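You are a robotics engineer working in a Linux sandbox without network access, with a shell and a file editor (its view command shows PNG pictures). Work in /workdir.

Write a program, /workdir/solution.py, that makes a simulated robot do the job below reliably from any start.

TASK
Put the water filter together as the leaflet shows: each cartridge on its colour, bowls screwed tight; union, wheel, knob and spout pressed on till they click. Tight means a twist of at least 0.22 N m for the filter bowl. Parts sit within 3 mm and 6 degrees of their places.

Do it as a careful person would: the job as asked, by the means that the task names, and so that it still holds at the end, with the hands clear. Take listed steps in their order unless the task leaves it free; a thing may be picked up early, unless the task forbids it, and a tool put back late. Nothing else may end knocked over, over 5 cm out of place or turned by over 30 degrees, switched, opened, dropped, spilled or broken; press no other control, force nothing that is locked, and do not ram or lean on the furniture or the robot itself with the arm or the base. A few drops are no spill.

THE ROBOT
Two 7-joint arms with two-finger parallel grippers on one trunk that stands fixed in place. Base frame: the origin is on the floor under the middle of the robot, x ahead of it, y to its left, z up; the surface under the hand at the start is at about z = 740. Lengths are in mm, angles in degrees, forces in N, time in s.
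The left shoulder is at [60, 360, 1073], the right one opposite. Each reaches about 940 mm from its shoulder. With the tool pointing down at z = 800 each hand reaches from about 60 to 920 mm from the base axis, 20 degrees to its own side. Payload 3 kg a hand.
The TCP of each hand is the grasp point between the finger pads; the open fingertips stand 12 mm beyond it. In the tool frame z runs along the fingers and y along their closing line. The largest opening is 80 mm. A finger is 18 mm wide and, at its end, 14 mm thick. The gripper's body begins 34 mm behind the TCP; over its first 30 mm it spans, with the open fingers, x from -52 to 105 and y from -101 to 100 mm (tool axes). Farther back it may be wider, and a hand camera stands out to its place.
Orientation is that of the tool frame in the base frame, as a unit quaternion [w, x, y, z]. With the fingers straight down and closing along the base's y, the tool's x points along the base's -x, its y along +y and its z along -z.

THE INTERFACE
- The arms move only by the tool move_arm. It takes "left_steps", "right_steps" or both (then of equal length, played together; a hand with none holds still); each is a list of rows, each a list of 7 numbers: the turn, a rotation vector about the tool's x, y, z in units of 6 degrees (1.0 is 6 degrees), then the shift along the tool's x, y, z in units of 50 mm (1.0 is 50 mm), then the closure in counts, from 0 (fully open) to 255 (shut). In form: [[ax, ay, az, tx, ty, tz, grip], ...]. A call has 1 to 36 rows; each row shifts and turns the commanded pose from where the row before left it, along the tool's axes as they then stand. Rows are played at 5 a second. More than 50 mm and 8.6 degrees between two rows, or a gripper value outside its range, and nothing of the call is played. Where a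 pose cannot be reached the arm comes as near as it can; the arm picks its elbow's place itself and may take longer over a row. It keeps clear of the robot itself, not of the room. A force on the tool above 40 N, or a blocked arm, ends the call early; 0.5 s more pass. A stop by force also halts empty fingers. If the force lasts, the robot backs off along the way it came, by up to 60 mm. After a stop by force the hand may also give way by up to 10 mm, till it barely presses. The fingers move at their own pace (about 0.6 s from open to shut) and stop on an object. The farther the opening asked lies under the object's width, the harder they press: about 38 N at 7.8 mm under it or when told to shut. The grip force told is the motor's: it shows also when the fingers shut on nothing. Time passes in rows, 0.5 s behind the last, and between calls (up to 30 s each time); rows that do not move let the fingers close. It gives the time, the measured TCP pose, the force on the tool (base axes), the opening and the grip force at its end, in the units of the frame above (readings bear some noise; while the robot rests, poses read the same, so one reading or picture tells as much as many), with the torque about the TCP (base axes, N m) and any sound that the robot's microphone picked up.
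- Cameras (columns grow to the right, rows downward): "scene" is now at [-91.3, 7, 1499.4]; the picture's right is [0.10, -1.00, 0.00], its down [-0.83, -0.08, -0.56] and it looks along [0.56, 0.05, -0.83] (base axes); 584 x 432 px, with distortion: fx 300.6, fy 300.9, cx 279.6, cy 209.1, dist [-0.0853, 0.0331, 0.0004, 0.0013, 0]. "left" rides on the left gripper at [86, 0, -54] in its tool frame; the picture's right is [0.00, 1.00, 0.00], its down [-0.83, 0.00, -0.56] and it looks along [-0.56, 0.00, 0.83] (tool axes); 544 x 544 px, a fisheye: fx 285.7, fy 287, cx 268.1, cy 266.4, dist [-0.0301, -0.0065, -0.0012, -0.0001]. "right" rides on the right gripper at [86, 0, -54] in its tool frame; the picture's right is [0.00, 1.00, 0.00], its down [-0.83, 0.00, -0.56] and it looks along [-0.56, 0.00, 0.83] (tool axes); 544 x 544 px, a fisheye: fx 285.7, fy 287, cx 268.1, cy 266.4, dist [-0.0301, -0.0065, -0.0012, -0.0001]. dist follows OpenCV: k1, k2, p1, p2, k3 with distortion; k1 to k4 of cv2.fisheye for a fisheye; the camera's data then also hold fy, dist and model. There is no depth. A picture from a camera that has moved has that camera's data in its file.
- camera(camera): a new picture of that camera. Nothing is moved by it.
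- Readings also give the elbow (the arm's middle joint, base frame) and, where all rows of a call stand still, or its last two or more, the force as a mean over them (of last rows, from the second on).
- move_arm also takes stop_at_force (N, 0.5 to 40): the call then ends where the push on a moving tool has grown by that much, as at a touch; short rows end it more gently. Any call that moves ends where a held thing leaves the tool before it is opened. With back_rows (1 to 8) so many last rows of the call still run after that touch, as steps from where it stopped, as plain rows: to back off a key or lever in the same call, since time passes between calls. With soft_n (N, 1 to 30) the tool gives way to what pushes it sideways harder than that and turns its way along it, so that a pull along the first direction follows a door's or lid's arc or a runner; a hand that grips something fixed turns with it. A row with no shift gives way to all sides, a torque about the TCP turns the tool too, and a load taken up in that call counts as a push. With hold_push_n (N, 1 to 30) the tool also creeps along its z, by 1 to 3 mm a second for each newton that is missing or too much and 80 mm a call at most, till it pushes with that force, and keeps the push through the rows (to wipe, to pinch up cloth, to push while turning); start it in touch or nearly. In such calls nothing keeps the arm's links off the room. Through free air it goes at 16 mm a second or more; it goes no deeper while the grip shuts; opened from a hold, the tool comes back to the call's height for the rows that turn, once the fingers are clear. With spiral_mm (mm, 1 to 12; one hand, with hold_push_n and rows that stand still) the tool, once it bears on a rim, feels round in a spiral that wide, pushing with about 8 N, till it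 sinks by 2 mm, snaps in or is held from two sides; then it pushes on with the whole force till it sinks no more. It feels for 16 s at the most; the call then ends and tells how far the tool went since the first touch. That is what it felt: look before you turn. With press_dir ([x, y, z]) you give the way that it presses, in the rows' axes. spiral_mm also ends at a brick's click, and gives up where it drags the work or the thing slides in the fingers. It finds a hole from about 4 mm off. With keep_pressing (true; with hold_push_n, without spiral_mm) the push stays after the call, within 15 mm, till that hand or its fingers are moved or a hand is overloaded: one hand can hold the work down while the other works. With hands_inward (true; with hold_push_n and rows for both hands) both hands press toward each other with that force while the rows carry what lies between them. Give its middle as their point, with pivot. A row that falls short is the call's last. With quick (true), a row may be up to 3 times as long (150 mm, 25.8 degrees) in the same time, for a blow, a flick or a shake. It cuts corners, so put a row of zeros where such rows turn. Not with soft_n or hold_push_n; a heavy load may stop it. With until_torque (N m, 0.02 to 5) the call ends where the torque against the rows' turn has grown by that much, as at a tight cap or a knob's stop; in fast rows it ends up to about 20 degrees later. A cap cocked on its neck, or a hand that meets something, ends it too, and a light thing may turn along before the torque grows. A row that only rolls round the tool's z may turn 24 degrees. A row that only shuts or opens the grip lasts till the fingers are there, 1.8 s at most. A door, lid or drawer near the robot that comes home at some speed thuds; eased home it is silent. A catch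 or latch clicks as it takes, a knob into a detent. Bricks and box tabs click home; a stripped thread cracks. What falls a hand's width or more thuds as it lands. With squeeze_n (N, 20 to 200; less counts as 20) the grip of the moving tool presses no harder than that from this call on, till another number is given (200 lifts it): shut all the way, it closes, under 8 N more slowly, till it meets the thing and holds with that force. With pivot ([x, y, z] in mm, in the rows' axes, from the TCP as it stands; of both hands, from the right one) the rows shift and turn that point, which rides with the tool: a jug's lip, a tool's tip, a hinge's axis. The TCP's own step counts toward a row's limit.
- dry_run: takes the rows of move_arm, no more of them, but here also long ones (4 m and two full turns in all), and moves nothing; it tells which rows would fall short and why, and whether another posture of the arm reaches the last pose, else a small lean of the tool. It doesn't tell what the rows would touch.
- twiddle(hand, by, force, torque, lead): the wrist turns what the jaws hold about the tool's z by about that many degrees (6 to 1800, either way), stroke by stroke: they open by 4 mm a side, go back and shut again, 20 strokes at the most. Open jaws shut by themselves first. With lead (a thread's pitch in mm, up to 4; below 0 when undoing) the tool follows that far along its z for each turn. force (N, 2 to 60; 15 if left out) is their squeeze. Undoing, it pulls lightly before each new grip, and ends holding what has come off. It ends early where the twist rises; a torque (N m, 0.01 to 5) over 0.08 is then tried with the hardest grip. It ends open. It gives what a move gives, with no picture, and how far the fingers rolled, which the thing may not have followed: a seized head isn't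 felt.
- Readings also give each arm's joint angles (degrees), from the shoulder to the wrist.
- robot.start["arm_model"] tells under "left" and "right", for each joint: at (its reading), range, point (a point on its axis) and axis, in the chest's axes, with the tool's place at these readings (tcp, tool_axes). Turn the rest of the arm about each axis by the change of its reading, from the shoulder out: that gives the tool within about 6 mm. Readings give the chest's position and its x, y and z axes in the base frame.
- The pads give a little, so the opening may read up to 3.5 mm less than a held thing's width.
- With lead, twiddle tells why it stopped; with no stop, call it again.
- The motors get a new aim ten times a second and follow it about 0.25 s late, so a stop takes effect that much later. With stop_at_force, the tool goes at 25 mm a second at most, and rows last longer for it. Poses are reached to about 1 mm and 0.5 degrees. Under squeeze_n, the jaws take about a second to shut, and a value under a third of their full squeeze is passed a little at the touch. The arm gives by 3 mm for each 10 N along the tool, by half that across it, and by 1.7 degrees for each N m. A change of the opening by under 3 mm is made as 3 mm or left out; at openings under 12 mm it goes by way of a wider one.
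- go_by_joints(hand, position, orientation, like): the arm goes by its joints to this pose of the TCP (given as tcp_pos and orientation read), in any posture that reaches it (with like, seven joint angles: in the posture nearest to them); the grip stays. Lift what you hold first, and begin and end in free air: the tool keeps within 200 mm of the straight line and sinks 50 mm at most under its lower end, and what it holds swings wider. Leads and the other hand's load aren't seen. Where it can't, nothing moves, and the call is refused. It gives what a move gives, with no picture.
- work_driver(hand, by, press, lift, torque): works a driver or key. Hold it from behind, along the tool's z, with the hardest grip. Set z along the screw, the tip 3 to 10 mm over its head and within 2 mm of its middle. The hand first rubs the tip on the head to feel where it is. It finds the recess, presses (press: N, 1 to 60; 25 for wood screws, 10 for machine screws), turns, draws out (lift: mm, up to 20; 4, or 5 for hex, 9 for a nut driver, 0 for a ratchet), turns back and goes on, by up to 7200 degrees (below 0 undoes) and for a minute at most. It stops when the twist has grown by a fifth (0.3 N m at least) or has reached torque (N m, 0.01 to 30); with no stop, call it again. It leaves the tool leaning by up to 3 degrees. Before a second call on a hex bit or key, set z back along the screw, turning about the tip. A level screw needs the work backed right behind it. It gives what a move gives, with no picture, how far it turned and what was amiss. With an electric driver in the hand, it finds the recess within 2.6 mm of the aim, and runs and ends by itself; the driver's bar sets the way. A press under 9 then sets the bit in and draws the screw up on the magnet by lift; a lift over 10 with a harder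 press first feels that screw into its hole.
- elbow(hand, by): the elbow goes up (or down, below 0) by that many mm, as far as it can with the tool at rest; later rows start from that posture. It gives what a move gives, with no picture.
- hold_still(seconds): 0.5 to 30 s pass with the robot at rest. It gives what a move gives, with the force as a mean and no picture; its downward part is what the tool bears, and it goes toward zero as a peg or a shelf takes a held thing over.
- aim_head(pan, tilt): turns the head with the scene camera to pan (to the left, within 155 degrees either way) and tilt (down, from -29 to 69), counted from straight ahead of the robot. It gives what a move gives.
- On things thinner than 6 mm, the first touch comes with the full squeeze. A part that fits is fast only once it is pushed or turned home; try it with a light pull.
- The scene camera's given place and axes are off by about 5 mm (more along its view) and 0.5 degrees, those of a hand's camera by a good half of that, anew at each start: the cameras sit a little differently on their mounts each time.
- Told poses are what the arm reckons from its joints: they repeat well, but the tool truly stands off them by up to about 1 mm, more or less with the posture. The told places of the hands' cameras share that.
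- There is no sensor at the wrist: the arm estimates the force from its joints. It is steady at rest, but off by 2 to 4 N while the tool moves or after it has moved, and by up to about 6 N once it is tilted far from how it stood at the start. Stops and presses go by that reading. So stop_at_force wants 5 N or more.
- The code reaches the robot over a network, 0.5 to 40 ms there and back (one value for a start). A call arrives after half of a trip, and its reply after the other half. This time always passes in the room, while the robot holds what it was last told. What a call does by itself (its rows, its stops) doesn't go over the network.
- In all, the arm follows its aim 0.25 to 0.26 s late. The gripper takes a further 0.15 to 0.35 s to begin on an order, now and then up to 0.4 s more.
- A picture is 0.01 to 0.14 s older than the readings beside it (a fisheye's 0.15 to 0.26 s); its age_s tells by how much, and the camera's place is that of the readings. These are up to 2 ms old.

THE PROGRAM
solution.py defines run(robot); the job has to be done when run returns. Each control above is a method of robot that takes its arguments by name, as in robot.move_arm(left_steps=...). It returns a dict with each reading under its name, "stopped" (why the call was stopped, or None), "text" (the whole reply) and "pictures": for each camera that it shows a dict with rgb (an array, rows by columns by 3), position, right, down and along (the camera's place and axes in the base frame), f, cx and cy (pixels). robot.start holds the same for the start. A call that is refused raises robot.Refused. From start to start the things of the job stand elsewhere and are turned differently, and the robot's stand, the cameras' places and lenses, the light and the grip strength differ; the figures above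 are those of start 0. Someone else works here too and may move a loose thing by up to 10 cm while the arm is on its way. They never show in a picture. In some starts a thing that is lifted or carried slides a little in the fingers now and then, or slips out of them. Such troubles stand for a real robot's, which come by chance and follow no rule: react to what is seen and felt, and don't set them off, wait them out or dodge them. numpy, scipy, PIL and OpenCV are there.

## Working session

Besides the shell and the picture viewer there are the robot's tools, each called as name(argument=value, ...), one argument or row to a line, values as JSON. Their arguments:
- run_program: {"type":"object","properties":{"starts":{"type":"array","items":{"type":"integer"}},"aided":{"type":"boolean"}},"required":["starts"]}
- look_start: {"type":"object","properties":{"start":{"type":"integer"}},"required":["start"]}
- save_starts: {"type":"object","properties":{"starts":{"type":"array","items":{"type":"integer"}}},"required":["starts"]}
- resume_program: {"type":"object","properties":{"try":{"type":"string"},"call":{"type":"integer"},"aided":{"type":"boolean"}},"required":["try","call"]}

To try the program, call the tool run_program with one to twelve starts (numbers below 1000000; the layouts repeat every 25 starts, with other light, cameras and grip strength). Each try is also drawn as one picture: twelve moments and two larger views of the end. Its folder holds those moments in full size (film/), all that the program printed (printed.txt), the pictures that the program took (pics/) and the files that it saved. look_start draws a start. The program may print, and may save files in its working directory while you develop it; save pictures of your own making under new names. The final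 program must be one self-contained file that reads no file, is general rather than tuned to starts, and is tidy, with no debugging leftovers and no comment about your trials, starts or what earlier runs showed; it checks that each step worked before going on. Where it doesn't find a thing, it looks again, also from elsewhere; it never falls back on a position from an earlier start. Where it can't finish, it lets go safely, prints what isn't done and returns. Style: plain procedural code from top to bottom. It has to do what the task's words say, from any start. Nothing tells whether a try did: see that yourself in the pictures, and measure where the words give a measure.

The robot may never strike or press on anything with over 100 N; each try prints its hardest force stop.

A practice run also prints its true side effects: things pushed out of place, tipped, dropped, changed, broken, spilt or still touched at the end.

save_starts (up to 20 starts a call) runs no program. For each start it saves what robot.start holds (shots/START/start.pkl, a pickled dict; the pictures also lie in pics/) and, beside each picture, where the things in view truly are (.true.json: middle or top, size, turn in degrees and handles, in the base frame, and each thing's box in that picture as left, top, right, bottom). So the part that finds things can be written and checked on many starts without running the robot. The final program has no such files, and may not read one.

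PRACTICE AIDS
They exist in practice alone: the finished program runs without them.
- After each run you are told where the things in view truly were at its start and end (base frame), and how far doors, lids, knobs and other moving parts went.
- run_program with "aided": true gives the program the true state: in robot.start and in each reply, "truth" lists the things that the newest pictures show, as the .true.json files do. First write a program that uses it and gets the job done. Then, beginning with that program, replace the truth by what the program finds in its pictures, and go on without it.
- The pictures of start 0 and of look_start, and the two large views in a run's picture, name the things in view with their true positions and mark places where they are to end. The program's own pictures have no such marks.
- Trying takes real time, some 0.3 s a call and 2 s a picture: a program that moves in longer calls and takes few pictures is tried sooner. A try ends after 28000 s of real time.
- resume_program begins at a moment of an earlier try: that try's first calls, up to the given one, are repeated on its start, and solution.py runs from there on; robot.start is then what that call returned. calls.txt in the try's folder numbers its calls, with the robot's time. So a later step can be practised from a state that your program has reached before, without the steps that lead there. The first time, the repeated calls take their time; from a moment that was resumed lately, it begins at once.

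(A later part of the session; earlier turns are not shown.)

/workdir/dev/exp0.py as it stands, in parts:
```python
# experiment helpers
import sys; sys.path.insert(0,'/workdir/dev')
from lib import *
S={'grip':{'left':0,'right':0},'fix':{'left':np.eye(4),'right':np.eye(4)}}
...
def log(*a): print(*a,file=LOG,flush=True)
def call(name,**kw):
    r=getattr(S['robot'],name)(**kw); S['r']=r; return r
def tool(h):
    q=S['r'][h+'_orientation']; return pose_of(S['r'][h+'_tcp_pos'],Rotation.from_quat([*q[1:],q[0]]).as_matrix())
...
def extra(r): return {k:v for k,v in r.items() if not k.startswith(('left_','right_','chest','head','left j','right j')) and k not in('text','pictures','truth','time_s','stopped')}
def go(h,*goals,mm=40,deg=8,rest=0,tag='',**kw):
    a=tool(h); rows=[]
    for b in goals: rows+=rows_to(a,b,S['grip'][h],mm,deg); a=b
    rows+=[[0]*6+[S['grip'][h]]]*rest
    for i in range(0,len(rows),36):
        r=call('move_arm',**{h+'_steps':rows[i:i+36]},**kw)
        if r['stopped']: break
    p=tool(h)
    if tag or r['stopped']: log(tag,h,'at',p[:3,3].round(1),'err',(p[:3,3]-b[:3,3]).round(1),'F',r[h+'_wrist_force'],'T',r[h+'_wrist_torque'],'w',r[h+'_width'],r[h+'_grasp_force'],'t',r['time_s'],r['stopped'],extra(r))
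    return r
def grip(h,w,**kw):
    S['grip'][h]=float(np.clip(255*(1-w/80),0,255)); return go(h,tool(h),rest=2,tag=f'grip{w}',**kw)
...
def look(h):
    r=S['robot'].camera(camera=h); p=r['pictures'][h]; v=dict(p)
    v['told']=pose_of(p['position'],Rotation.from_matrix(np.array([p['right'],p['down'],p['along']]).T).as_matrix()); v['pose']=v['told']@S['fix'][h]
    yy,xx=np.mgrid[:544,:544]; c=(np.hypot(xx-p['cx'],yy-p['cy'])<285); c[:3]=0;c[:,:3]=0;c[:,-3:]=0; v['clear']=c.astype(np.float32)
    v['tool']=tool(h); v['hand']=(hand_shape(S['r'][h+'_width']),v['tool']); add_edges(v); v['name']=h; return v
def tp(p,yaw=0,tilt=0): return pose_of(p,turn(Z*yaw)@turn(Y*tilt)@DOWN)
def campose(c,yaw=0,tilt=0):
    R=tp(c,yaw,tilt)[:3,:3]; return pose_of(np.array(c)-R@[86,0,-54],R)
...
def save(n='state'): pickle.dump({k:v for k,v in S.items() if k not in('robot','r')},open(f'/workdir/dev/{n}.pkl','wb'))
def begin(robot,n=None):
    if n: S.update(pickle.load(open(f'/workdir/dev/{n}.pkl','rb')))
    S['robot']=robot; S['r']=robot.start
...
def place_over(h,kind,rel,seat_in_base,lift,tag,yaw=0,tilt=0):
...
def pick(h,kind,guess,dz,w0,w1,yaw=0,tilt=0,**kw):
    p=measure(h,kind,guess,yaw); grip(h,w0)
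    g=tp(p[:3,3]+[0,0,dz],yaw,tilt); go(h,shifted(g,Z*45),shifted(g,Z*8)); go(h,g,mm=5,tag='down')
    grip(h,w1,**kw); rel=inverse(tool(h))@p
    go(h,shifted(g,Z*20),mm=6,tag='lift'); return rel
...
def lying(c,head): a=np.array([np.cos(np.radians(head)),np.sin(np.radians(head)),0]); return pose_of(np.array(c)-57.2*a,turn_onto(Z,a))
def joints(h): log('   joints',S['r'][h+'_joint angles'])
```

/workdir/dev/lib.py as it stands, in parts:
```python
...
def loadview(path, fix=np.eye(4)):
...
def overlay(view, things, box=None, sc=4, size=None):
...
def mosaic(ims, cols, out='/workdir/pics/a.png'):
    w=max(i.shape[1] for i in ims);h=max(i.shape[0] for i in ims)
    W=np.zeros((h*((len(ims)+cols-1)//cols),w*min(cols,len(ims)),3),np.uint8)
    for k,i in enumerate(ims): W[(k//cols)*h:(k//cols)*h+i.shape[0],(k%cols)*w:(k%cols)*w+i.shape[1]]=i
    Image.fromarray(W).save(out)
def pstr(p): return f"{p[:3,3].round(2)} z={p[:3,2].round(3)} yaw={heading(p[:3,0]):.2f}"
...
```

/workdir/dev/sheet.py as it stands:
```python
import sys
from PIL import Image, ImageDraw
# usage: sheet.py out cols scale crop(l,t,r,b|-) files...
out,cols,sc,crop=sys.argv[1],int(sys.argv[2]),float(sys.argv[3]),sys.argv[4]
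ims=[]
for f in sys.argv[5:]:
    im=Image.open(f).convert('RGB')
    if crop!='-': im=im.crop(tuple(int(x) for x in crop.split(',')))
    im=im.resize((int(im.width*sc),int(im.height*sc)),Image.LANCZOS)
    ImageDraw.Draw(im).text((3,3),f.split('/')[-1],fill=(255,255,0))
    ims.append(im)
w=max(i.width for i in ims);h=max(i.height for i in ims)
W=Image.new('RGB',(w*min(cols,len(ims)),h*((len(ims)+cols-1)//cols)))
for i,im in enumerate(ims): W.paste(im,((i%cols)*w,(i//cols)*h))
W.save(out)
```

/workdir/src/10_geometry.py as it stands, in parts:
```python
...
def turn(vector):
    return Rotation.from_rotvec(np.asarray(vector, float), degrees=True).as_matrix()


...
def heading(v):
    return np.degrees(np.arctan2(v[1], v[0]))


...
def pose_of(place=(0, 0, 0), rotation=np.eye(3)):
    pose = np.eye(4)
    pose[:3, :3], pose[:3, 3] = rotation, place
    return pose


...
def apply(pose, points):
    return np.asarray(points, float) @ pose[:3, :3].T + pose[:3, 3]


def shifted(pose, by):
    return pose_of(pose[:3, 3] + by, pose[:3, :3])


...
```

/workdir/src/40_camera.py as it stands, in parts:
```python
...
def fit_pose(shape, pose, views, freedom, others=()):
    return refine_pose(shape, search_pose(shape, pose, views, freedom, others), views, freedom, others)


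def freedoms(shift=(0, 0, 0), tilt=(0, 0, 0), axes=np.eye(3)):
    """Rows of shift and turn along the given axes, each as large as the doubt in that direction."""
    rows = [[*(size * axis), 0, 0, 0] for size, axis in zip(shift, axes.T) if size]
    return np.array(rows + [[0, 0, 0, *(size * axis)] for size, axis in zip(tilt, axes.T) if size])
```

```bash
cd /workdir; python3 -c "
import pickle
s=pickle.load(open('shots/1/start.pkl','rb'))
for h in ('left','right'): print(s['arm_model'][h])
print([k for k in s])" | cut -c1-1500; cat > solution.py <<'E'
import sys; sys.path.insert(0,'/workdir/dev')
from exp0 import *
def run(robot):
    begin(robot,'state5'); h='right'; B=S['B']; ims=[]
    def rep(tag): r=S['r']; log(tag,tool(h)[:3,3].round(1),'j',r[h+'_joint angles'][2::4],'F',r[h+'_wrist_force'],'T',r[h+'_wrist_torque'],'w',r[h+'_width'],r['time_s'],(r['stopped'] or '')[:90],{k:v for k,v in extra(r).items() if not k.startswith('stopped')})
    def roll(a,g,step=10,**kw):
        n=int(np.ceil(abs(a)/step)); return call('move_arm',right_steps=[[0,0,a/n/6,0,0,0,g]]*n,**kw)
    def tr():
        r=robot.camera(camera='right')
        for t in r['truth']:
            if t['name']=='filter bowl' and t['centre'][2]>800: log('   ',t)
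    tr()
    for k in range(9):
        call('move_arm',right_steps=[[0]*6+[110]]*2); roll(-160,110,20); call('move_arm',right_steps=[[0]*6+[255]]*2); rep('regrip')
        r=roll(160,255,hold_push_n=8,until_torque=.35); rep('turn'); tr()
        if r['stopped']: break
    log(r['text'][-400:])
    save('state6')
E
```

```text
{'at': [0.5, -4.16, 0.29, 135.87, 0.03, 48.28, 0.81], 'range': [[-164.0, 164.0], [-99.0, 99.0], [-164.0, 164.0], [6.0, 174.0], [-164.0, 164.0], [-33.0, 179.0], [-209.0, 119.0]], 'point': [[60.0, 360.0, 0.0], [60.0, 360.0, 0.0], [37.1, 360.2, 315.2], [119.3, 359.1, 321.2], [460.9, 354.4, 127.2], [460.9, 354.4, 127.2], [548.9, 353.2, 20.3]], 'axis': [[0.0, 0.0, -1.0], [0.0088, 1.0, 0.0], [0.0726, -0.0006, -0.9974], [0.0138, 0.9999, 0.0004], [-0.7464, 0.01, 0.6654], [0.0135, 0.9999, 0.0], [-0.0002, 0.0, 1.0]], 'slides': [False, False, False, False, False, False, False], 'tcp': [548.9, 353.2, -79.7], 'tool_axes': [[-1.0, -0.0006, -0.0002], [-0.0006, 1.0, 0.0], [0.0002, 0.0, -1.0]]}
{'at': [22.28, -1.55, 4.89, 128.54, 0.2, 53.12, 27.03], 'range': [[-164.0, 164.0], [-99.0, 99.0], [-164.0, 164.0], [6.0, 174.0], [-164.0, 164.0], [-33.0, 179.0], [-209.0, 119.0]], 'point': [[60.0, -360.0, 0.0], [60.0, -360.0, 0.0], [52.1, -363.2, 315.9], [125.5, -325.6, 318.1], [442.7, -163.2, 152.9], [442.7, -163.2, 152.9], [520.8, -123.2, 45.7]], 'axis': [[0.0, 0.0, 1.0], [-0.3792, 0.9253, 0.0], [-0.025, -0.0102, 0.9996], [-0.4566, 0.8897, -0.0023], [0.7111, 0.3634, -0.6018], [-0.4548, 0.8906, 0.0004], [-0.002, -0.0005, -1.0]], 'slides': [False, False, False, False, False, False, False], 'tcp': [520.6, -123.3, -54.3], 'tool_axes': [[-1.0, -0.0004, 0.002], [-0.0004, 1.0, -0.0005], [-0.002, -0.0005, -1.0]]}
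['stopped', 'text', 'time_s', 'left_tcp_pos', 'left_orientation', 'left_wrist_force', 'left_wrist_torque', 'left_width', 'left_grasp_force', 'left_joint angles', 'left_elbow', 'right_tcp_pos', 'right_orientation', 'right_wrist_force', 'right_wrist_torque', 'right_width', 'right_grasp_force', 'right_joint angles', 'right_elbow', 'chest position', 'chest axes', 'head pan, tilt', 'pictures', 'arm_model']
```

resume_program(
  try="runs/016_start1",
  call=270,
  aided=true,
)

```text
start 1: the program ran to its end; ended at 445 s after 46 calls; force stops 0; side effects: purifier bowl2 is still touched; picture: runs/018_start1/film.png
truly, at the start (base frame, mm): filter base middle [470.0, 67.0, 770.0], turned 9.0 degrees; bowl seal middle [417.0, 287.0, 758.0], turned -88.0 degrees; sediment cartridge middle [502.0, 465.0, 790.0], turned 139.0 degrees; centring disc middle [415.0, 365.0, 760.0], turned -88.0 degrees; bowl seal middle [502.0, 289.0, 758.0], turned -88.0 degrees; carbon cartridge middle [624.0, 464.0, 790.0], turned -88.0 degrees; centring disc middle [326.0, 362.0, 759.0], turned 43.0 degrees; bowl seal middle [587.0, 291.0, 758.0], turned -88.0 degrees; mineral cartridge middle [421.0, 477.0, 790.0], turned -47.0 degrees; centring disc middle [561.0, 360.0, 759.0], turned 86.0 degrees; inlet strainer middle [514.0, 354.0, 764.0], turned 76.0 degrees; filter bowl middle [353.0, -234.0, 776.0], turned 35.0 degrees; filter bowl middle [488.0, -389.0, 776.0], turned -147.0 degrees; filter bowl middle [596.0, -289.0, 777.0], turned 74.0 degrees; hose union middle [341.0, 455.0, 764.0], turned 109.0 degrees; month wheel middle [504.0, -283.0, 756.0], turned -133.0 degrees
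truly, at the end (base frame, mm): filter base middle [470.0, 67.0, 770.0], turned 8.0 degrees; bowl seal middle [375.0, 83.0, 777.0], turned -89.0 degrees; sediment cartridge middle [374.0, 84.0, 817.0], turned 139.0 degrees; centring disc middle [374.0, 84.0, 859.0], turned -88.0 degrees; bowl seal middle [466.0, 96.0, 777.0], turned -89.0 degrees; carbon cartridge middle [465.0, 97.0, 817.0], turned -88.0 degrees; centring disc middle [465.0, 96.0, 859.0], turned 42.0 degrees; bowl seal middle [557.0, 110.0, 777.0], turned -91.0 degrees; mineral cartridge middle [557.0, 110.0, 817.0], turned -45.0 degrees; centring disc middle [557.0, 110.0, 859.0], turned 86.0 degrees; inlet strainer middle [514.0, 355.0, 764.0], turned 75.0 degrees; filter bowl middle [352.0, -234.0, 776.0], turned 35.0 degrees; filter bowl middle [487.0, -391.0, 776.0], turned -146.0 degrees; filter bowl middle [556.0, 110.0, 842.0], turned -174.0 degrees; hose union middle [341.0, 457.0, 764.0], turned 109.0 degrees; month wheel middle [503.0, -283.0, 756.0], turned -133.0 degrees
```

```bash
cd /workdir; cat runs/018_start1/log.txt | cut -c1-230; tail -1 runs/018_start1/calls.txt
```

```text
    {'name': 'filter bowl', 'centre': [556.0, 111.0, 843.0], 'size': [57.0, 57.0, 115.0], 'yaw': 33.0, 'tilt': 0, 'foot_top_z': [786.0, 901.0]}
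regrip [555.6 110.2 897.6] j [1.7, -116.0] F [-0.6, 1.9, -0.8] T [0.13, -0.13, -0.01] w 32.9 366.8  {}
turn [555.9 110.1 895.8] j [-23.0, 33.5] F [-1.3, -0.5, 7.9] T [-0.1, -0.12, 0.01] w 32.9 370.5  {}
    {'name': 'filter bowl', 'centre': [556.0, 111.0, 842.0], 'size': [57.0, 57.0, 115.0], 'yaw': -126.0, 'tilt': 0, 'foot_top_z': [785.0, 900.0]}
regrip [555.1 110.5 897. ] j [7.1, -113.6] F [-3.9, 0.6, 9.4] T [-0.15, 0.0, -0.04] w 33.1 376.1  {}
turn [556.6 110.2 895.6] j [-18.1, 35.2] F [-2.1, -0.7, 8.4] T [-0.07, -0.06, -0.05] w 33.1 379.9  {}
    {'name': 'filter bowl', 'centre': [556.0, 111.0, 842.0], 'size': [57.0, 57.0, 115.0], 'yaw': -132.0, 'tilt': 0, 'foot_top_z': [785.0, 900.0]}
regrip [555.1 110.3 896.7] j [11.8, -111.5] F [-4.0, -1.9, 10.8] T [0.06, 0.12, -0.02] w 33.1 384.8  {}
turn [556.2 110.  895.5] j [-14.1, 37.2] F [-1.7, -2.1, 8.7] T [0.16, 0.01, 0.06] w 33.1 388.5  {}
    {'name': 'filter bowl', 'centre': [556.0, 110.0, 842.0], 'size': [57.0, 57.0, 115.0], 'yaw': -138.0, 'tilt': 0, 'foot_top_z': [785.0, 900.0]}
regrip [554.6 110.6 896.8] j [15.6, -109.5] F [-4.3, 1.4, 10.4] T [-0.26, 0.1, -0.17] w 33.0 393.7  {}
turn [557.1 109.9 895.2] j [-10.8, 38.6] F [0.8, -0.8, 6.5] T [-0.07, -0.13, 0.01] w 33.0 399.0  {}
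    {'name': 'filter bowl', 'centre': [556.0, 110.0, 842.0], 'size': [57.0, 57.0, 115.0], 'yaw': -149.0, 'tilt': 0, 'foot_top_z': [784.0, 899.0]}
regrip [555.2 110.2 896.7] j [18.4, -108.4] F [-4.3, -1.5, 11.3] T [0.09, 0.11, -0.08] w 33.1 404.2  {}
turn [556.1 110.1 895. ] j [-8.2, 39.5] F [-1.5, -1.1, 7.6] T [-0.02, 0.07, -0.08] w 33.1 407.9  {}
    {'name': 'filter bowl', 'centre': [556.0, 110.0, 842.0], 'size': [57.0, 57.0, 115.0], 'yaw': -154.0, 'tilt': 0, 'foot_top_z': [784.0, 899.0]}
regrip [555.4 110.3 896.7] j [20.7, -107.5] F [-3.5, 0.4, 11.7] T [-0.08, 0.14, 0.02] w 33.1 413.1  {}
turn [556.7 110.  895.1] j [-6.3, 40.6] F [-1.8, 0.1, 7.6] T [-0.07, 0.11, -0.1] w 33.1 416.8  {}
    {'name': 'filter bowl', 'centre': [556.0, 110.0, 842.0], 'size': [57.0, 57.0, 115.0], 'yaw': -159.0, 'tilt': 0, 'foot_top_z': [784.0, 899.0]}
regrip [554.8 110.5 896.5] j [24.0, -106.1] F [-4.0, -0.6, 11.0] T [0.03, 0.21, -0.05] w 33.0 421.8  {}
turn [556.7 110.  895. ] j [-3.3, 41.7] F [-2.7, -1.6, 8.9] T [0.08, 0.04, -0.15] w 33.0 425.5  {}
    {'name': 'filter bowl', 'centre': [556.0, 110.0, 842.0], 'size': [57.0, 57.0, 115.0], 'yaw': -163.0, 'tilt': 0, 'foot_top_z': [784.0, 899.0]}
regrip [554.8 110.5 896.7] j [26.4, -104.9] F [-4.2, -1.8, 11.6] T [0.14, 0.08, -0.12] w 32.9 431.1  {}
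turn [556.7 110.  894.9] j [-1.3, 42.8] F [-0.7, -1.3, 7.2] T [0.0, 0.21, -0.02] w 32.9 434.9  {}
    {'name': 'filter bowl', 'centre': [556.0, 110.0, 842.0], 'size': [57.0, 57.0, 115.0], 'yaw': -170.0, 'tilt': 0, 'foot_top_z': [784.0, 899.0]}
regrip [554.9 110.7 896.8] j [28.2, -103.8] F [-2.8, -1.9, 10.9] T [0.06, 0.13, -0.13] w 33.0 440.2  {}
turn [556.8 110.1 895. ] j [0.4, 43.6] F [1.9, 1.3, 7.0] T [-0.23, 0.14, 0.06] w 33.0 445.1  {}
    {'name': 'filter bowl', 'centre': [556.0, 110.0, 842.0], 'size': [57.0, 57.0, 115.0], 'yaw': -174.0, 'tilt': 0, 'foot_top_z': [784.0, 899.0]}
rce: [1.9, 1.3, 7.0]
right_wrist_torque: [-0.23, 0.14, 0.06]
right_width: 33.0
right_grasp_force: 36.9
right_joint angles: [43.1, 34.8, 0.4, 95.1, -0.4, 50.0, 43.6]
right_elbow: [241.1, -190.0, 1285.0]
right joints allow a turn about the tool's z of: [100.0, -280.0]
chest position: [0.0, 0.1, 1073.0]
chest axes: [[1.0, 0.0, 0.0001], [0.0, 1.0, 0.0], [-0.0001, 0.0, 1.0]]
head pan, tilt: [2.0, 53.0]
316 445.1 s camera
```

```bash
cd /workdir; cat > solution.py <<'E'
import sys; sys.path.insert(0,'/workdir/dev')
from exp0 import *
def run(robot):
    begin(robot,'state5'); h='right'; B=S['B']; ims=[]
    def rep(tag): r=S['r']; log(tag,tool(h)[:3,3].round(1),'j',r[h+'_joint angles'][2::4],'F',r[h+'_wrist_force'],'T',r[h+'_wrist_torque'],'w',r[h+'_width'],r['time_s'],(r['stopped'] or '')[:90],{k:v for k,v in extra(r).items() if not k.startswith('stopped')})
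    def roll(a,g,step=10,**kw):
        n=int(np.ceil(abs(a)/step)); return call('move_arm',right_steps=[[0,0,a/n/6,0,0,0,g]]*n,**kw)
    def tr():
        r=robot.camera(camera='right')
        for t in r['truth']:
            if t['name']=='filter bowl' and t['centre'][2]>800 or t['name']=='filter base': log('   ',t)
    grip(h,46); go(h,shifted(tool(h),Z*4)); roll(-80,110,20); grip(h,0)
    for k in range(4):
        r=call('twiddle',hand=h,by=360,force=30,torque=.3,lead=3); rep('tw'); tr()
    log(r['text'][-600:])
    save('state6')
E
```

```text
(no output)
```

resume_program(
  try="runs/016_start1",
  call=270,
  aided=true,
)

```text
start 1: the program ran to its end; ended at 453 s after 12 calls; force stops 0; side effects: none; picture: runs/019_start1/film.png
truly, at the start (base frame, mm): filter base middle [470.0, 67.0, 770.0], turned 9.0 degrees; bowl seal middle [417.0, 287.0, 758.0], turned -88.0 degrees; sediment cartridge middle [502.0, 465.0, 790.0], turned 139.0 degrees; centring disc middle [415.0, 365.0, 760.0], turned -88.0 degrees; bowl seal middle [502.0, 289.0, 758.0], turned -88.0 degrees; carbon cartridge middle [624.0, 464.0, 790.0], turned -88.0 degrees; centring disc middle [326.0, 362.0, 759.0], turned 43.0 degrees; bowl seal middle [587.0, 291.0, 758.0], turned -88.0 degrees; mineral cartridge middle [421.0, 477.0, 790.0], turned -47.0 degrees; centring disc middle [561.0, 360.0, 759.0], turned 86.0 degrees; inlet strainer middle [514.0, 354.0, 764.0], turned 76.0 degrees; filter bowl middle [353.0, -234.0, 776.0], turned 35.0 degrees; filter bowl middle [488.0, -389.0, 776.0], turned -147.0 degrees; filter bowl middle [596.0, -289.0, 777.0], turned 74.0 degrees; hose union middle [341.0, 455.0, 764.0], turned 109.0 degrees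; month wheel middle [504.0, -283.0, 756.0], turned -133.0 degrees
truly, at the end (base frame, mm): filter base middle [470.0, 67.0, 770.0], turned 9.0 degrees; bowl seal middle [374.0, 83.0, 777.0], turned -89.0 degrees; sediment cartridge middle [374.0, 83.0, 817.0], turned 139.0 degrees; centring disc middle [373.0, 83.0, 859.0], turned -88.0 degrees; bowl seal middle [466.0, 96.0, 777.0], turned -89.0 degrees; carbon cartridge middle [465.0, 97.0, 817.0], turned -88.0 degrees; centring disc middle [464.0, 96.0, 859.0], turned 42.0 degrees; bowl seal middle [556.0, 110.0, 777.0], turned -91.0 degrees; mineral cartridge middle [556.0, 111.0, 817.0], turned -45.0 degrees; centring disc middle [556.0, 112.0, 859.0], turned 86.0 degrees; inlet strainer middle [514.0, 355.0, 764.0], turned 75.0 degrees; filter bowl middle [352.0, -234.0, 776.0], turned 35.0 degrees; filter bowl middle [487.0, -391.0, 776.0], turned -146.0 degrees; filter bowl middle [556.0, 111.0, 837.0], turned 27.0 degrees; hose union middle [341.0, 457.0, 764.0], turned 109.0 degrees; month wheel middle [503.0, -283.0, 756.0], turned -133.0 degrees
```

```bash
cd /workdir; cat runs/019_start1/log.txt | cut -c1-420; tail -1 runs/019_start1/calls.txt
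```

```text
grip46 right at [555.6 110.1 897.5] err [0. 0. 0.] F [-2.1, -0.1, 0.7] T [0.09, -0.19, 0.05] w 45.9 0.1 t 363.7 None {}
grip0 right at [555.4 109.4 901.3] err [ 0.1 -0.3  0.3] F [1.1, 0.1, 0.2] T [0.07, 0.02, 0.07] w 33.0 37.3 t 367.3 None {}
tw [555.6 110.2 898.2] j [1.4, -35.1] F [-0.5, -0.4, -0.7] T [0.19, 0.01, 0.04] w 51.1 396.4  {'fingers rolled': 360.0, 'strokes': 4}
    {'name': 'filter base', 'centre': [470.0, 67.0, 770.0], 'size': [300.0, 140.0, 60.0], 'yaw': 9.0, 'tilt': 0, 'foot_top_z': [740.0, 800.0]}
    {'name': 'filter bowl', 'centre': [556.0, 111.0, 840.0], 'size': [57.0, 57.0, 115.0], 'yaw': 32.0, 'tilt': 0, 'foot_top_z': [783.0, 898.0]}
tw [555.2 110.5 894.7] j [10.1, -30.9] F [-2.1, -0.8, 0.5] T [0.27, -0.11, -0.11] w 51.1 427.2  {'fingers rolled': 360.0, 'strokes': 4}
    {'name': 'filter base', 'centre': [470.0, 67.0, 770.0], 'size': [300.0, 140.0, 60.0], 'yaw': 9.0, 'tilt': 0, 'foot_top_z': [740.0, 800.0]}
    {'name': 'filter bowl', 'centre': [556.0, 111.0, 837.0], 'size': [57.0, 57.0, 115.0], 'yaw': 32.0, 'tilt': 0, 'foot_top_z': [780.0, 895.0]}
tw [555.4 110.8 894.7] j [8.8, -22.7] F [0.0, 0.3, -1.8] T [0.15, 0.12, 0.02] w 50.9 440.1 the twist at the wrist rose to the torque asked for {'fingers rolled': 2.0, 'strokes': 2}
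    {'name': 'filter base', 'centre': [470.0, 67.0, 770.0], 'size': [300.0, 140.0, 60.0], 'yaw': 9.0, 'tilt': 0, 'foot_top_z': [740.0, 800.0]}
    {'name': 'filter bowl', 'centre': [556.0, 111.0, 837.0], 'size': [57.0, 57.0, 115.0], 'yaw': 31.0, 'tilt': 0, 'foot_top_z': [780.0, 895.0]}
tw [555.4 110.7 894.7] j [7.7, -15.4] F [-1.8, -0.5, -0.5] T [0.22, -0.13, 0.01] w 50.9 453.2 the twist at the wrist rose to the torque asked for {'fingers rolled': 2.0, 'strokes': 2}
    {'name': 'filter base', 'centre': [470.0, 67.0, 770.0], 'size': [300.0, 140.0, 60.0], 'yaw': 9.0, 'tilt': 0, 'foot_top_z': [740.0, 800.0]}
    {'name': 'filter bowl', 'centre': [556.0, 111.0, 837.0], 'size': [57.0, 57.0, 115.0], 'yaw': 27.0, 'tilt': 0, 'foot_top_z': [780.0, 895.0]}
 0.7]
left_elbow: [48.0, 361.0, 1399.0]
right_tcp_pos: [555.4, 110.7, 894.7]
right_orientation: [0.001, -0.519, 0.855, 0.0]
right_wrist_force: [-1.8, -0.5, -0.5]
right_mean force: [-1.86, -0.5, -0.63]
right_wrist_torque: [0.22, -0.13, 0.01]
right_width: 50.9
right_grasp_force: 0.0
right_joint angles: [36.9, 35.0, 7.7, 95.3, -5.9, 49.9, -15.4]
right_elbow: [252.0, -201.9, 1285.0]
chest position: [0.1, 0.2, 1073.0]
chest axes: [[1.0, 0.0, 0.0], [0.0, 1.0, 0.0], [0.0, 0.0, 1.0]]
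head pan, tilt: [2.0, 53.0]
fingers rolled: 2.0
strokes: 2
stopped: the twist at the wrist rose to the torque asked for
282 453.2 s camera
```

```bash
cd /workdir
cat > solution.py <<'E'
import sys; sys.path.insert(0,'/workdir/dev')
from exp0 import *
def run(robot):
    begin(robot,'state6'); h='right'; B=S['B']; ims=[]
    def rep(tag): r=S['r']; log(tag,tool(h)[:3,3].round(1),round(heading(tool(h)[:3,1]),1),'F',r[h+'_wrist_force'],'T',r[h+'_wrist_torque'],'w',r[h+'_width'],r['time_s'],(r['stopped'] or '')[:90],{k:v for k,v in extra(r).items() if not k.startswith('stopped')})
    def roll(a,g,step=10,**kw):
        n=int(np.ceil(abs(a)/step)); return call('move_arm',right_steps=[[0,0,a/n/6,0,0,0,g]]*n,**kw)
    def tr():
        r=robot.camera(camera='right')
        log('    ',[(t['centre'],t['yaw']) for t in r['truth'] if t['name']=='filter bowl' and t['centre'][2]>800 or t['name']=='filter base'])
    for tq in (.4,.5,.7):
        r=call('twiddle',hand=h,by=90,force=30,torque=tq,lead=3); rep(f'tw{tq}'); tr()
    grip(h,0)
    for k in range(10):
        roll(4,255,2); call('hold_still',seconds=1); rep('roll')
        if k%3==0: tr()
E
```

```text
(no output)
```

resume_program(
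  try="runs/019_start1",
  call=282,
  aided=true,
)

```text
start 1: the program ran to its end; ended at 518 s after 31 calls; force stops 0; side effects: purifier bowl2 is still touched; picture: runs/020_start1/film.png
truly, at the start (base frame, mm): filter base middle [470.0, 67.0, 770.0], turned 9.0 degrees; bowl seal middle [417.0, 287.0, 758.0], turned -88.0 degrees; sediment cartridge middle [502.0, 465.0, 790.0], turned 139.0 degrees; centring disc middle [415.0, 365.0, 760.0], turned -88.0 degrees; bowl seal middle [502.0, 289.0, 758.0], turned -88.0 degrees; carbon cartridge middle [624.0, 464.0, 790.0], turned -88.0 degrees; centring disc middle [326.0, 362.0, 759.0], turned 43.0 degrees; bowl seal middle [587.0, 291.0, 758.0], turned -88.0 degrees; mineral cartridge middle [421.0, 477.0, 790.0], turned -47.0 degrees; centring disc middle [561.0, 360.0, 759.0], turned 86.0 degrees; inlet strainer middle [514.0, 354.0, 764.0], turned 76.0 degrees; filter bowl middle [353.0, -234.0, 776.0], turned 35.0 degrees; filter bowl middle [488.0, -389.0, 776.0], turned -147.0 degrees; filter bowl middle [596.0, -289.0, 777.0], turned 74.0 degrees; hose union middle [341.0, 455.0, 764.0], turned 109.0 degrees; month wheel middle [504.0, -283.0, 756.0], turned -133.0 degrees
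truly, at the end (base frame, mm): filter base middle [469.0, 67.0, 770.0], turned 8.0 degrees; bowl seal middle [374.0, 83.0, 777.0], turned -89.0 degrees; sediment cartridge middle [374.0, 83.0, 817.0], turned 139.0 degrees; centring disc middle [373.0, 83.0, 859.0], turned -89.0 degrees; bowl seal middle [466.0, 96.0, 777.0], turned -89.0 degrees; carbon cartridge middle [465.0, 96.0, 817.0], turned -88.0 degrees; centring disc middle [464.0, 96.0, 859.0], turned 42.0 degrees; bowl seal middle [556.0, 109.0, 777.0], turned -92.0 degrees; mineral cartridge middle [556.0, 110.0, 817.0], turned -46.0 degrees; centring disc middle [556.0, 110.0, 859.0], turned 86.0 degrees; inlet strainer middle [514.0, 355.0, 764.0], turned 75.0 degrees; filter bowl middle [352.0, -234.0, 776.0], turned 35.0 degrees; filter bowl middle [487.0, -391.0, 776.0], turned -146.0 degrees; filter bowl middle [556.0, 110.0, 837.0], turned 25.0 degrees; hose union middle [341.0, 457.0, 764.0], turned 109.0 degrees; month wheel middle [503.0, -283.0, 756.0], turned -133.0 degrees
```

```bash
cd /workdir; cat runs/020_start1/log.txt | cut -c1-250
```

```text
tw0.4 [555.8 110.8 894.7] 151.1 F [-1.2, -0.2, -0.1] T [0.22, 0.03, 0.0] w 50.9 465.7 the twist at the wrist rose to the torque asked for {'fingers rolled': 1.0, 'strokes': 2}
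     [([470.0, 67.0, 770.0], 9.0), ([556.0, 111.0, 837.0], 27.0)]
tw0.5 [555.4 110.2 894.8] 61.5 F [0.0, 0.3, -0.3] T [0.12, 0.1, 0.02] w 50.9 474.9  {'fingers rolled': 90.0, 'strokes': 2}
     [([470.0, 67.0, 770.0], 9.0), ([556.0, 111.0, 837.0], 26.0)]
tw0.7 [554.1 110.6 894.6] 32.4 F [0.7, 0.8, -2.3] T [0.07, 0.15, -0.05] w 50.9 492.0  {'fingers rolled': 90.0, 'strokes': 2}
     [([470.0, 67.0, 770.0], 8.0), ([556.0, 110.0, 837.0], 26.0)]
grip0 right at [554.6 110.7 894.6] err [0.5 0.1 0. ] F [0.3, 1.0, -1.9] T [0.23, -0.22, -0.06] w 32.9 37.3 t 493.8 None {}
roll [554.5 111.3 894.6] 29.1 F [0.8, 2.3, -1.2] T [-0.1, 0.43, 0.43] w 33.0 496.2  {}
     [([469.0, 67.0, 770.0], 8.0), ([556.0, 110.0, 837.0], 26.0)]
roll [554.7 111.  894.6] 25.0 F [-1.8, -0.1, 0.5] T [-0.06, 0.35, 0.31] w 33.1 498.7  {}
roll [555.  110.3 894.5] 20.9 F [-1.6, -0.4, 0.1] T [-0.26, 0.37, 0.16] w 32.9 501.1  {}
roll [555.  110.6 894.5] 16.7 F [1.7, -2.4, -1.5] T [0.41, -0.27, -0.06] w 32.9 503.5  {}
     [([469.0, 67.0, 770.0], 8.0), ([556.0, 110.0, 837.0], 26.0)]
roll [555.  111.9 894.4] 13.0 F [0.4, 0.0, -1.0] T [0.24, 0.47, 0.42] w 32.9 505.9  {}
roll [555.3 111.3 894.4] 9.3 F [0.4, 2.3, 0.3] T [0.28, -0.43, 0.17] w 32.9 508.4  {}
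roll [555.4 110.3 894.4] 5.2 F [1.2, 3.0, -0.7] T [-0.04, 0.33, 0.37] w 33.0 510.8  {}
     [([469.0, 67.0, 770.0], 8.0), ([556.0, 110.0, 837.0], 25.0)]
roll [555.4 110.8 894.4] 0.9 F [3.7, 2.9, -0.5] T [-0.05, 0.48, 0.27] w 33.1 513.2  {}
roll [555.8 110.8 894.3] -3.2 F [4.2, 3.0, -1.0] T [0.03, 0.42, 0.17] w 32.9 515.7  {}
roll [556.  110.2 894.1] -7.1 F [1.9, -0.3, -0.7] T [0.06, -0.42, 0.06] w 32.9 518.1  {}
     [([469.0, 67.0, 770.0], 8.0), ([556.0, 110.0, 837.0], 25.0)]
```

```bash
cd /workdir
cat >> dev/exp0.py <<'E'
def rep(h,tag): r=S['r']; log(tag,tool(h)[:3,3].round(1),'F',r[h+'_wrist_force'],'T',r[h+'_wrist_torque'],'w',r[h+'_width'],r['time_s'],(r['stopped'] or '')[:90],{k:v for k,v in extra(r).items() if not k.startswith('stopped')})
def tr(h,*names):
    r=S['robot'].camera(camera=h); log('    ',[(t['name'],t['centre'],t['yaw'],t['tilt']) for t in r['truth'] if any(n in t['name'] for n in names)])
E
cd dev; python3 - <<'E'
from lib import *
S=pickle.load(open('state6.pkl','rb'))
v=loadview(sorted(glob.glob('../runs/015_start1/pics/*right.png'))[-1],S['fix']['right'])
best=[]
for x in range(425,460,6):
  for y in range(-360,-325,6):
    for yaw in (-75,-65,-55):
        p,m=fit_pose(SHAPES['spout'],pose_of([x,y,749],turn(Z*yaw)),[v],freedoms((3,3,0),(0,0,5))); best.append((m,p))
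m,p=max(best,key=lambda a:a[0]); print(m,pstr(p))
E
```

```text
0.3234249879624955 [ 426.05 -330.65  749.  ] z=[0. 0. 1.] yaw=-85.33
```

```bash
cd /workdir; cat > solution.py <<'E'
import sys; sys.path.insert(0,'/workdir/dev')
from exp0 import *
def run(robot):
    begin(robot,'state6'); h='right'; B=S['B']; ims=[]; S['grip']['right']=92
    def shot():
        go(h,tool(h),rest=2); v=look(h); ims.append(cv2.resize(v['rgb'][200:400,150:390],None,fx=1.25,fy=1.25)); return v
    def press(g,f=35):
        go(h,shifted(tool(h),Z*30)); grip(h,0); go(h,shifted(g,Z*6),rest=1)
        go(h,shifted(g,-Z*25),mm=2,stop_at_force=f); rep(h,'press'); go(h,shifted(tool(h),Z*40))
    go(h,shifted(tool(h),Z*60),tp([520,-150,960])); S['safe']=915
    by=heading(B[:3,0])
    for kind,c,at,top in (('wheel',[503,-283,747.5],WHEEL_PIN,17),('knob',[496,-206,749],KNOB_PIN,22)):
        rel=pick(h,kind,pose_of(c),top+2,50,0,yaw=0); 
        g,rel=place_over(h,kind,rel,pose_of([*at,40.85]),22,kind,yaw=by+90); shot()
        for f in (8,16,30):
            go(h,shifted(g,-Z*12),mm=2,stop_at_force=f); rep(h,f'{kind} {f}'); log('   depth',(tool(h)[2,3]-g[2,3]).round(1))
        shot(); grip(h,50); tr(h,'wheel','knob'); press(pose_of(apply(B,[*at,40.85+top+12]),g[:3,:3])); tr(h,'wheel','knob')
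        go(h,shifted(tool(h),Z*100))
    go(h,tp([520,-200,1000]))
    for c,yaw,tilt in (([380,-250,960],-35,0),([330,-330,950],0,10),([420,-230,900],-80,20),([420,-460,950],80,5)):
        t=tool(h); cp=campose(c,yaw,tilt); go(h,pose_of([*t[:2,3],990],t[:3,:3]),pose_of([*cp[:2,3],990],cp[:3,:3]),shifted(cp,Z*max(0,915-cp[2,3])),rest=4); look(h)
    go(h,shifted(tool(h),Z*80),tp([520,-300,1020]))
    h='left'
    rel=pick(h,'strainer',pose_of([514,355,748]),30,30,0); 
    g,rel=place_over(h,'strainer',rel,pose_of([*INLET,35.2]),32,'strainer',yaw=by+45); shot()
    for f in (8,):
        go(h,shifted(g,-Z*6),mm=2,stop_at_force=f); rep(h,f'strainer {f}'); log('   depth',(tool(h)[2,3]-g[2,3]).round(1))
    shot(); grip(h,30); go(h,shifted(tool(h),Z*20)); shot(); tr(h,'strainer')
    mosaic(ims,4); save('state7')
E
```

```text
(no output)
```

resume_program(
  try="runs/019_start1",
  call=282,
  aided=true,
)

```text
start 1: the program ran to its end; ended at 574 s after 80 calls; force stops 0; side effects: none; picture: runs/021_start1/film.png
truly, at the start (base frame, mm): filter base middle [470.0, 67.0, 770.0], turned 9.0 degrees; bowl seal middle [417.0, 287.0, 758.0], turned -88.0 degrees; sediment cartridge middle [502.0, 465.0, 790.0], turned 139.0 degrees; centring disc middle [415.0, 365.0, 760.0], turned -88.0 degrees; bowl seal middle [502.0, 289.0, 758.0], turned -88.0 degrees; carbon cartridge middle [624.0, 464.0, 790.0], turned -88.0 degrees; centring disc middle [326.0, 362.0, 759.0], turned 43.0 degrees; bowl seal middle [587.0, 291.0, 758.0], turned -88.0 degrees; mineral cartridge middle [421.0, 477.0, 790.0], turned -47.0 degrees; centring disc middle [561.0, 360.0, 759.0], turned 86.0 degrees; inlet strainer middle [514.0, 354.0, 764.0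], turned 76.0 degrees; filter bowl middle [353.0, -234.0, 776.0], turned 35.0 degrees; filter bowl middle [488.0, -389.0, 776.0], turned -147.0 degrees; filter bowl middle [596.0, -289.0, 777.0], turned 74.0 degrees; hose union middle [341.0, 455.0, 764.0], turned 109.0 degrees; month wheel middle [504.0, -283.0, 756.0], turned -133.0 degrees
truly, at the end (base frame, mm): filter base middle [470.0, 67.0, 770.0], turned 9.0 degrees; bowl seal middle [374.0, 83.0, 777.0], turned -89.0 degrees; sediment cartridge middle [374.0, 83.0, 817.0], turned 139.0 degrees; bowl seal middle [466.0, 96.0, 777.0], turned -89.0 degrees; carbon cartridge middle [465.0, 97.0, 817.0], turned -88.0 degrees; centring disc middle [464.0, 96.0, 859.0], turned 42.0 degrees; bowl seal middle [556.0, 110.0, 777.0], turned -91.0 degrees; mineral cartridge middle [556.0, 111.0, 817.0], turned -45.0 degrees; centring disc middle [556.0, 112.0, 859.0], turned 86.0 degrees; inlet strainer middle [353.0, 7.0, 791.0], turned 130.0 degrees; filter bowl middle [352.0, -234.0, 776.0], turned 35.0 degrees; filter bowl middle [487.0, -391.0, 776.0], turned -146.0 degrees; filter bowl middle [556.0, 111.0, 837.0], turned 27.0 degrees; hose union middle [341.0, 457.0, 764.0], turned 109.0 degrees; month wheel middle [430.0, 19.0, 790.0], turned -35.0 degrees; flow knob middle [521.0, 33.0, 793.0], turned -115.0 degrees
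```

```bash
cd /workdir; grep -v "^grip[35]\|^lift\|^down\|^ right\|^ left" runs/021_start1/log.txt | sed 's/stopped in row [0-9]* ([a-z]* hand): the force on the tool changed by as much as was asked; t/FORCE/' | cut -c1-220; tail -1 runs/021_start1/calls.txt
```

```text
measure wheel [ 502.53 -283.77  747.5 ] z=[0. 0. 1.] yaw=0.00 0.58
grip0 right at [ 502.8 -283.4  767.1] err [0.  0.1 0.3] F [0.1, 0.6, 0.1] T [0.09, 0.25, 0.0] w 31.0 36.8 t 464.8 None {}
inhand wheel d(tool) [ 0.05  0.42 -0.45] [0.12 0.34 0.  ] 0.68
base [468.88  66.3  740.63] z=[0. 0. 1.] yaw=8.45 0.57
wheel 8 [430.   19.1 801.2] F [-1.1, -0.7, 0.7] T [0.11, 0.05, -0.01] w 31.0 476.2 FORCEhe {}
   depth 1.2
wheel 16 [430.1  18.8 801.1] F [-1.5, -0.5, 2.0] T [0.02, 0.12, -0.12] w 31.0 477.9 FORCEhe  {}
   depth 1.1
wheel 30 [429.4  19.3 799. ] F [-5.4, -5.0, 24.5] T [0.09, 0.14, -0.15] w 30.9 479.8  {'heard': 'snap'}
   depth -1.0
     [('month wheel', [430.0, 19.0, 790.0], -35.0, 0)]
grip0 right at [428.6  18.7 817.5] err [ 0.   0.5 -0.4] F [-0.5, 0.1, -2.0] T [0.23, 0.02, -0.25] w 0.0 28.4 t 485.3 None {}
press [429.4  18.7 809.9] F [-2.5, -0.8, 1.9] T [0.18, -0.03, -0.1] w 0.0 489.1 FORCEhe {}
     [('month wheel', [430.0, 19.0, 790.0], -35.0, 0)]
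measure knob [ 495.07 -206.08  749.  ] z=[0. 0. 1.] yaw=0.00 0.66
grip0 right at [ 495.3 -206.   773.4] err [0.  0.  0.1] F [-2.1, 0.3, 0.3] T [0.11, -0.07, 0.0] w 23.6 36.8 t 501.1 None {}
inhand knob d(tool) [-0.27  0.32  0.22] [ 0.38 -0.93  0.  ] 0.63
base [468.61  66.1  740.82] z=[0. 0. 1.] yaw=8.49 0.51
knob 8 [520.5  32.1 807.5] F [-0.9, 1.8, 0.6] T [-0.16, 0.03, 0.02] w 23.6 512.4 FORCEhe {}
   depth 2.0
knob 16 [520.5  32.5 806.3] F [-0.4, 0.5, -0.5] T [0.01, 0.04, 0.02] w 23.6 514.0 FORCEhe  {'heard': 'snap'}
   depth 0.8
knob 30 [520.6  32.5 806.3] F [-8.4, -2.5, 24.1] T [-0.03, 0.17, 0.02] w 23.6 515.9  {}
   depth 0.8
     [('month wheel', [430.0, 19.0, 790.0], -35.0, 0)]
grip0 right at [520.8  30.4 823.8] err [0.  0.  0.2] F [-1.8, 0.3, -1.6] T [0.07, -0.11, -0.07] w 0.0 28.2 t 521.5 None {}
press [520.8  31.6 816.9] F [-1.7, 0.2, 1.7] T [0.02, 0.03, -0.08] w 0.0 525.1 FORCEhe {}
     [('month wheel', [430.0, 19.0, 790.0], -35.0, 0)]
measure strainer [511.25 354.63 748.  ] z=[0. 0. 1.] yaw=0.00 0.37
grip0 left at [511.4 354.6 778.6] err [-0.1 -0.1  0. ] F [-2.1, 1.0, 1.3] T [-0.12, -0.18, 0.09] w 13.0 37.1 t 557.6 None {}
inhand strainer d(tool) [-2.96  0.08 -0.74] [-0.23  2.36  0.  ] 0.46
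base [470.06  67.48 740.4 ] z=[0. 0. 1.] yaw=8.54 0.47
strainer 8 [352.6   5.  810.2] F [-1.6, 1.6, 1.6] T [-0.09, -0.17, 0.16] w 13.0 569.7 FORCEhe  {}
   depth 5.1
     [('inlet strainer', [353.0, 7.0, 791.0], 130.0, 0)]
362 574.3 s camera
```

View /workdir/pics/a.png

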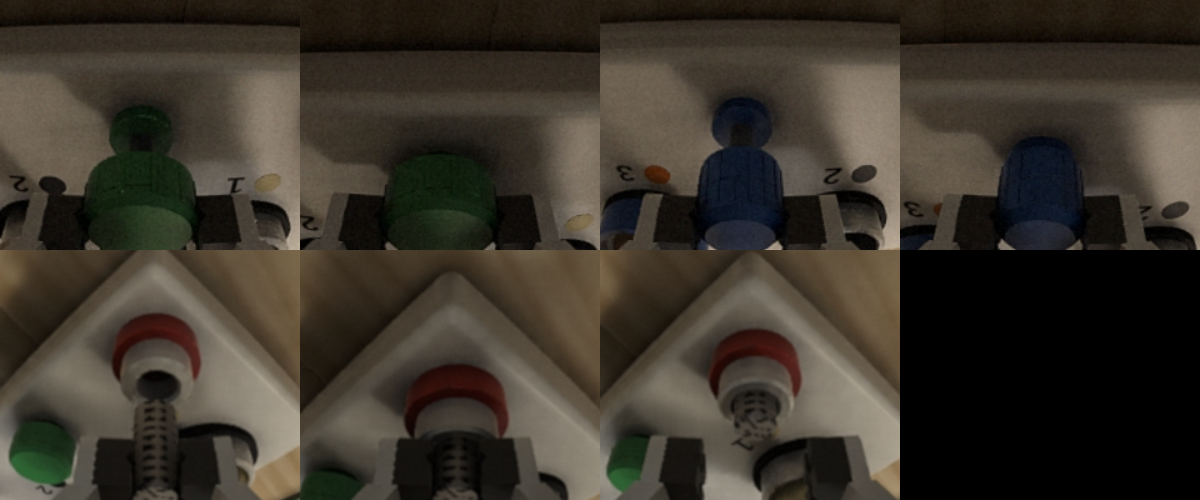

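```bash
cd /workdir
ls runs/021_start1/pics | grep right.png | tail -4 | tr '\n' ' '; python3 dev/sheet.py pics/a.png 2 1.5 110,10,430,300 $(ls runs/021_start1/pics/*right.png | tail -4)
```

```text
391_right.png 394_right.png 396_right.png 398_right.png 
```

View /workdir/pics/a.png

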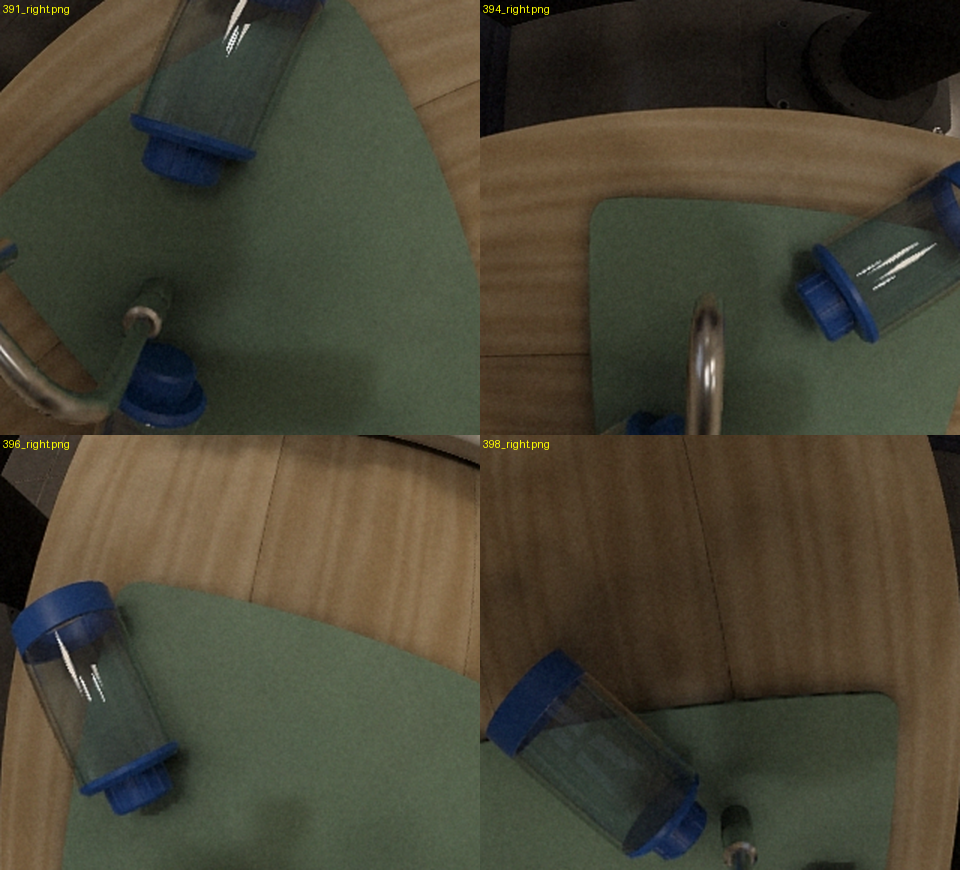

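```bash
cd /workdir/dev; cat > t_spout.py <<'E'
from fitgeo import *
from t_ba import hand_of
S=pickle.load(open('state6.pkl','rb'))
V=[loadview(f,S['fix']['right']) for f in sorted(glob.glob('../runs/021_start1/pics/*right.png'))[-4:]]
yy,xx=np.mgrid[:544,:544]
for v in V: v['clear']=((np.hypot(xx-v['cx'],yy-v['cy'])<285)&(yy>3)&(xx>3)&(xx<540)&(yy<440)).astype(np.float32)
best=[]
for x in range(426,446,4):
  for y in range(-352,-330,4):
    p,m=fit_pose(SHAPES['spout'],pose_of([x,y,749],turn(Z*-88)),V,freedoms((2,2,0),(0,0,4))); best.append((m,p))
m,p=max(best,key=lambda a:a[0]); print(m,pstr(p))
p,m=fit_pose(SHAPES['spout'],p,V,freedoms((1,1,1),(1,1,2))); print(m,pstr(p))
for v in V: v['rgb']=(255*(v['rgb']/255.)**.7).astype(np.uint8)
mosaic([overlay(v,[(SHAPES['spout'],p)],size=420) for v in V],2)
E
python3 t_spout.py
```

```text
0.2972058893607337 [ 427.52 -337.15  749.  ] z=[0. 0. 1.] yaw=-91.97
0.2792174712457118 [ 427.14 -338.62  749.98] z=[-0.01   0.032  0.999] yaw=-92.41
```

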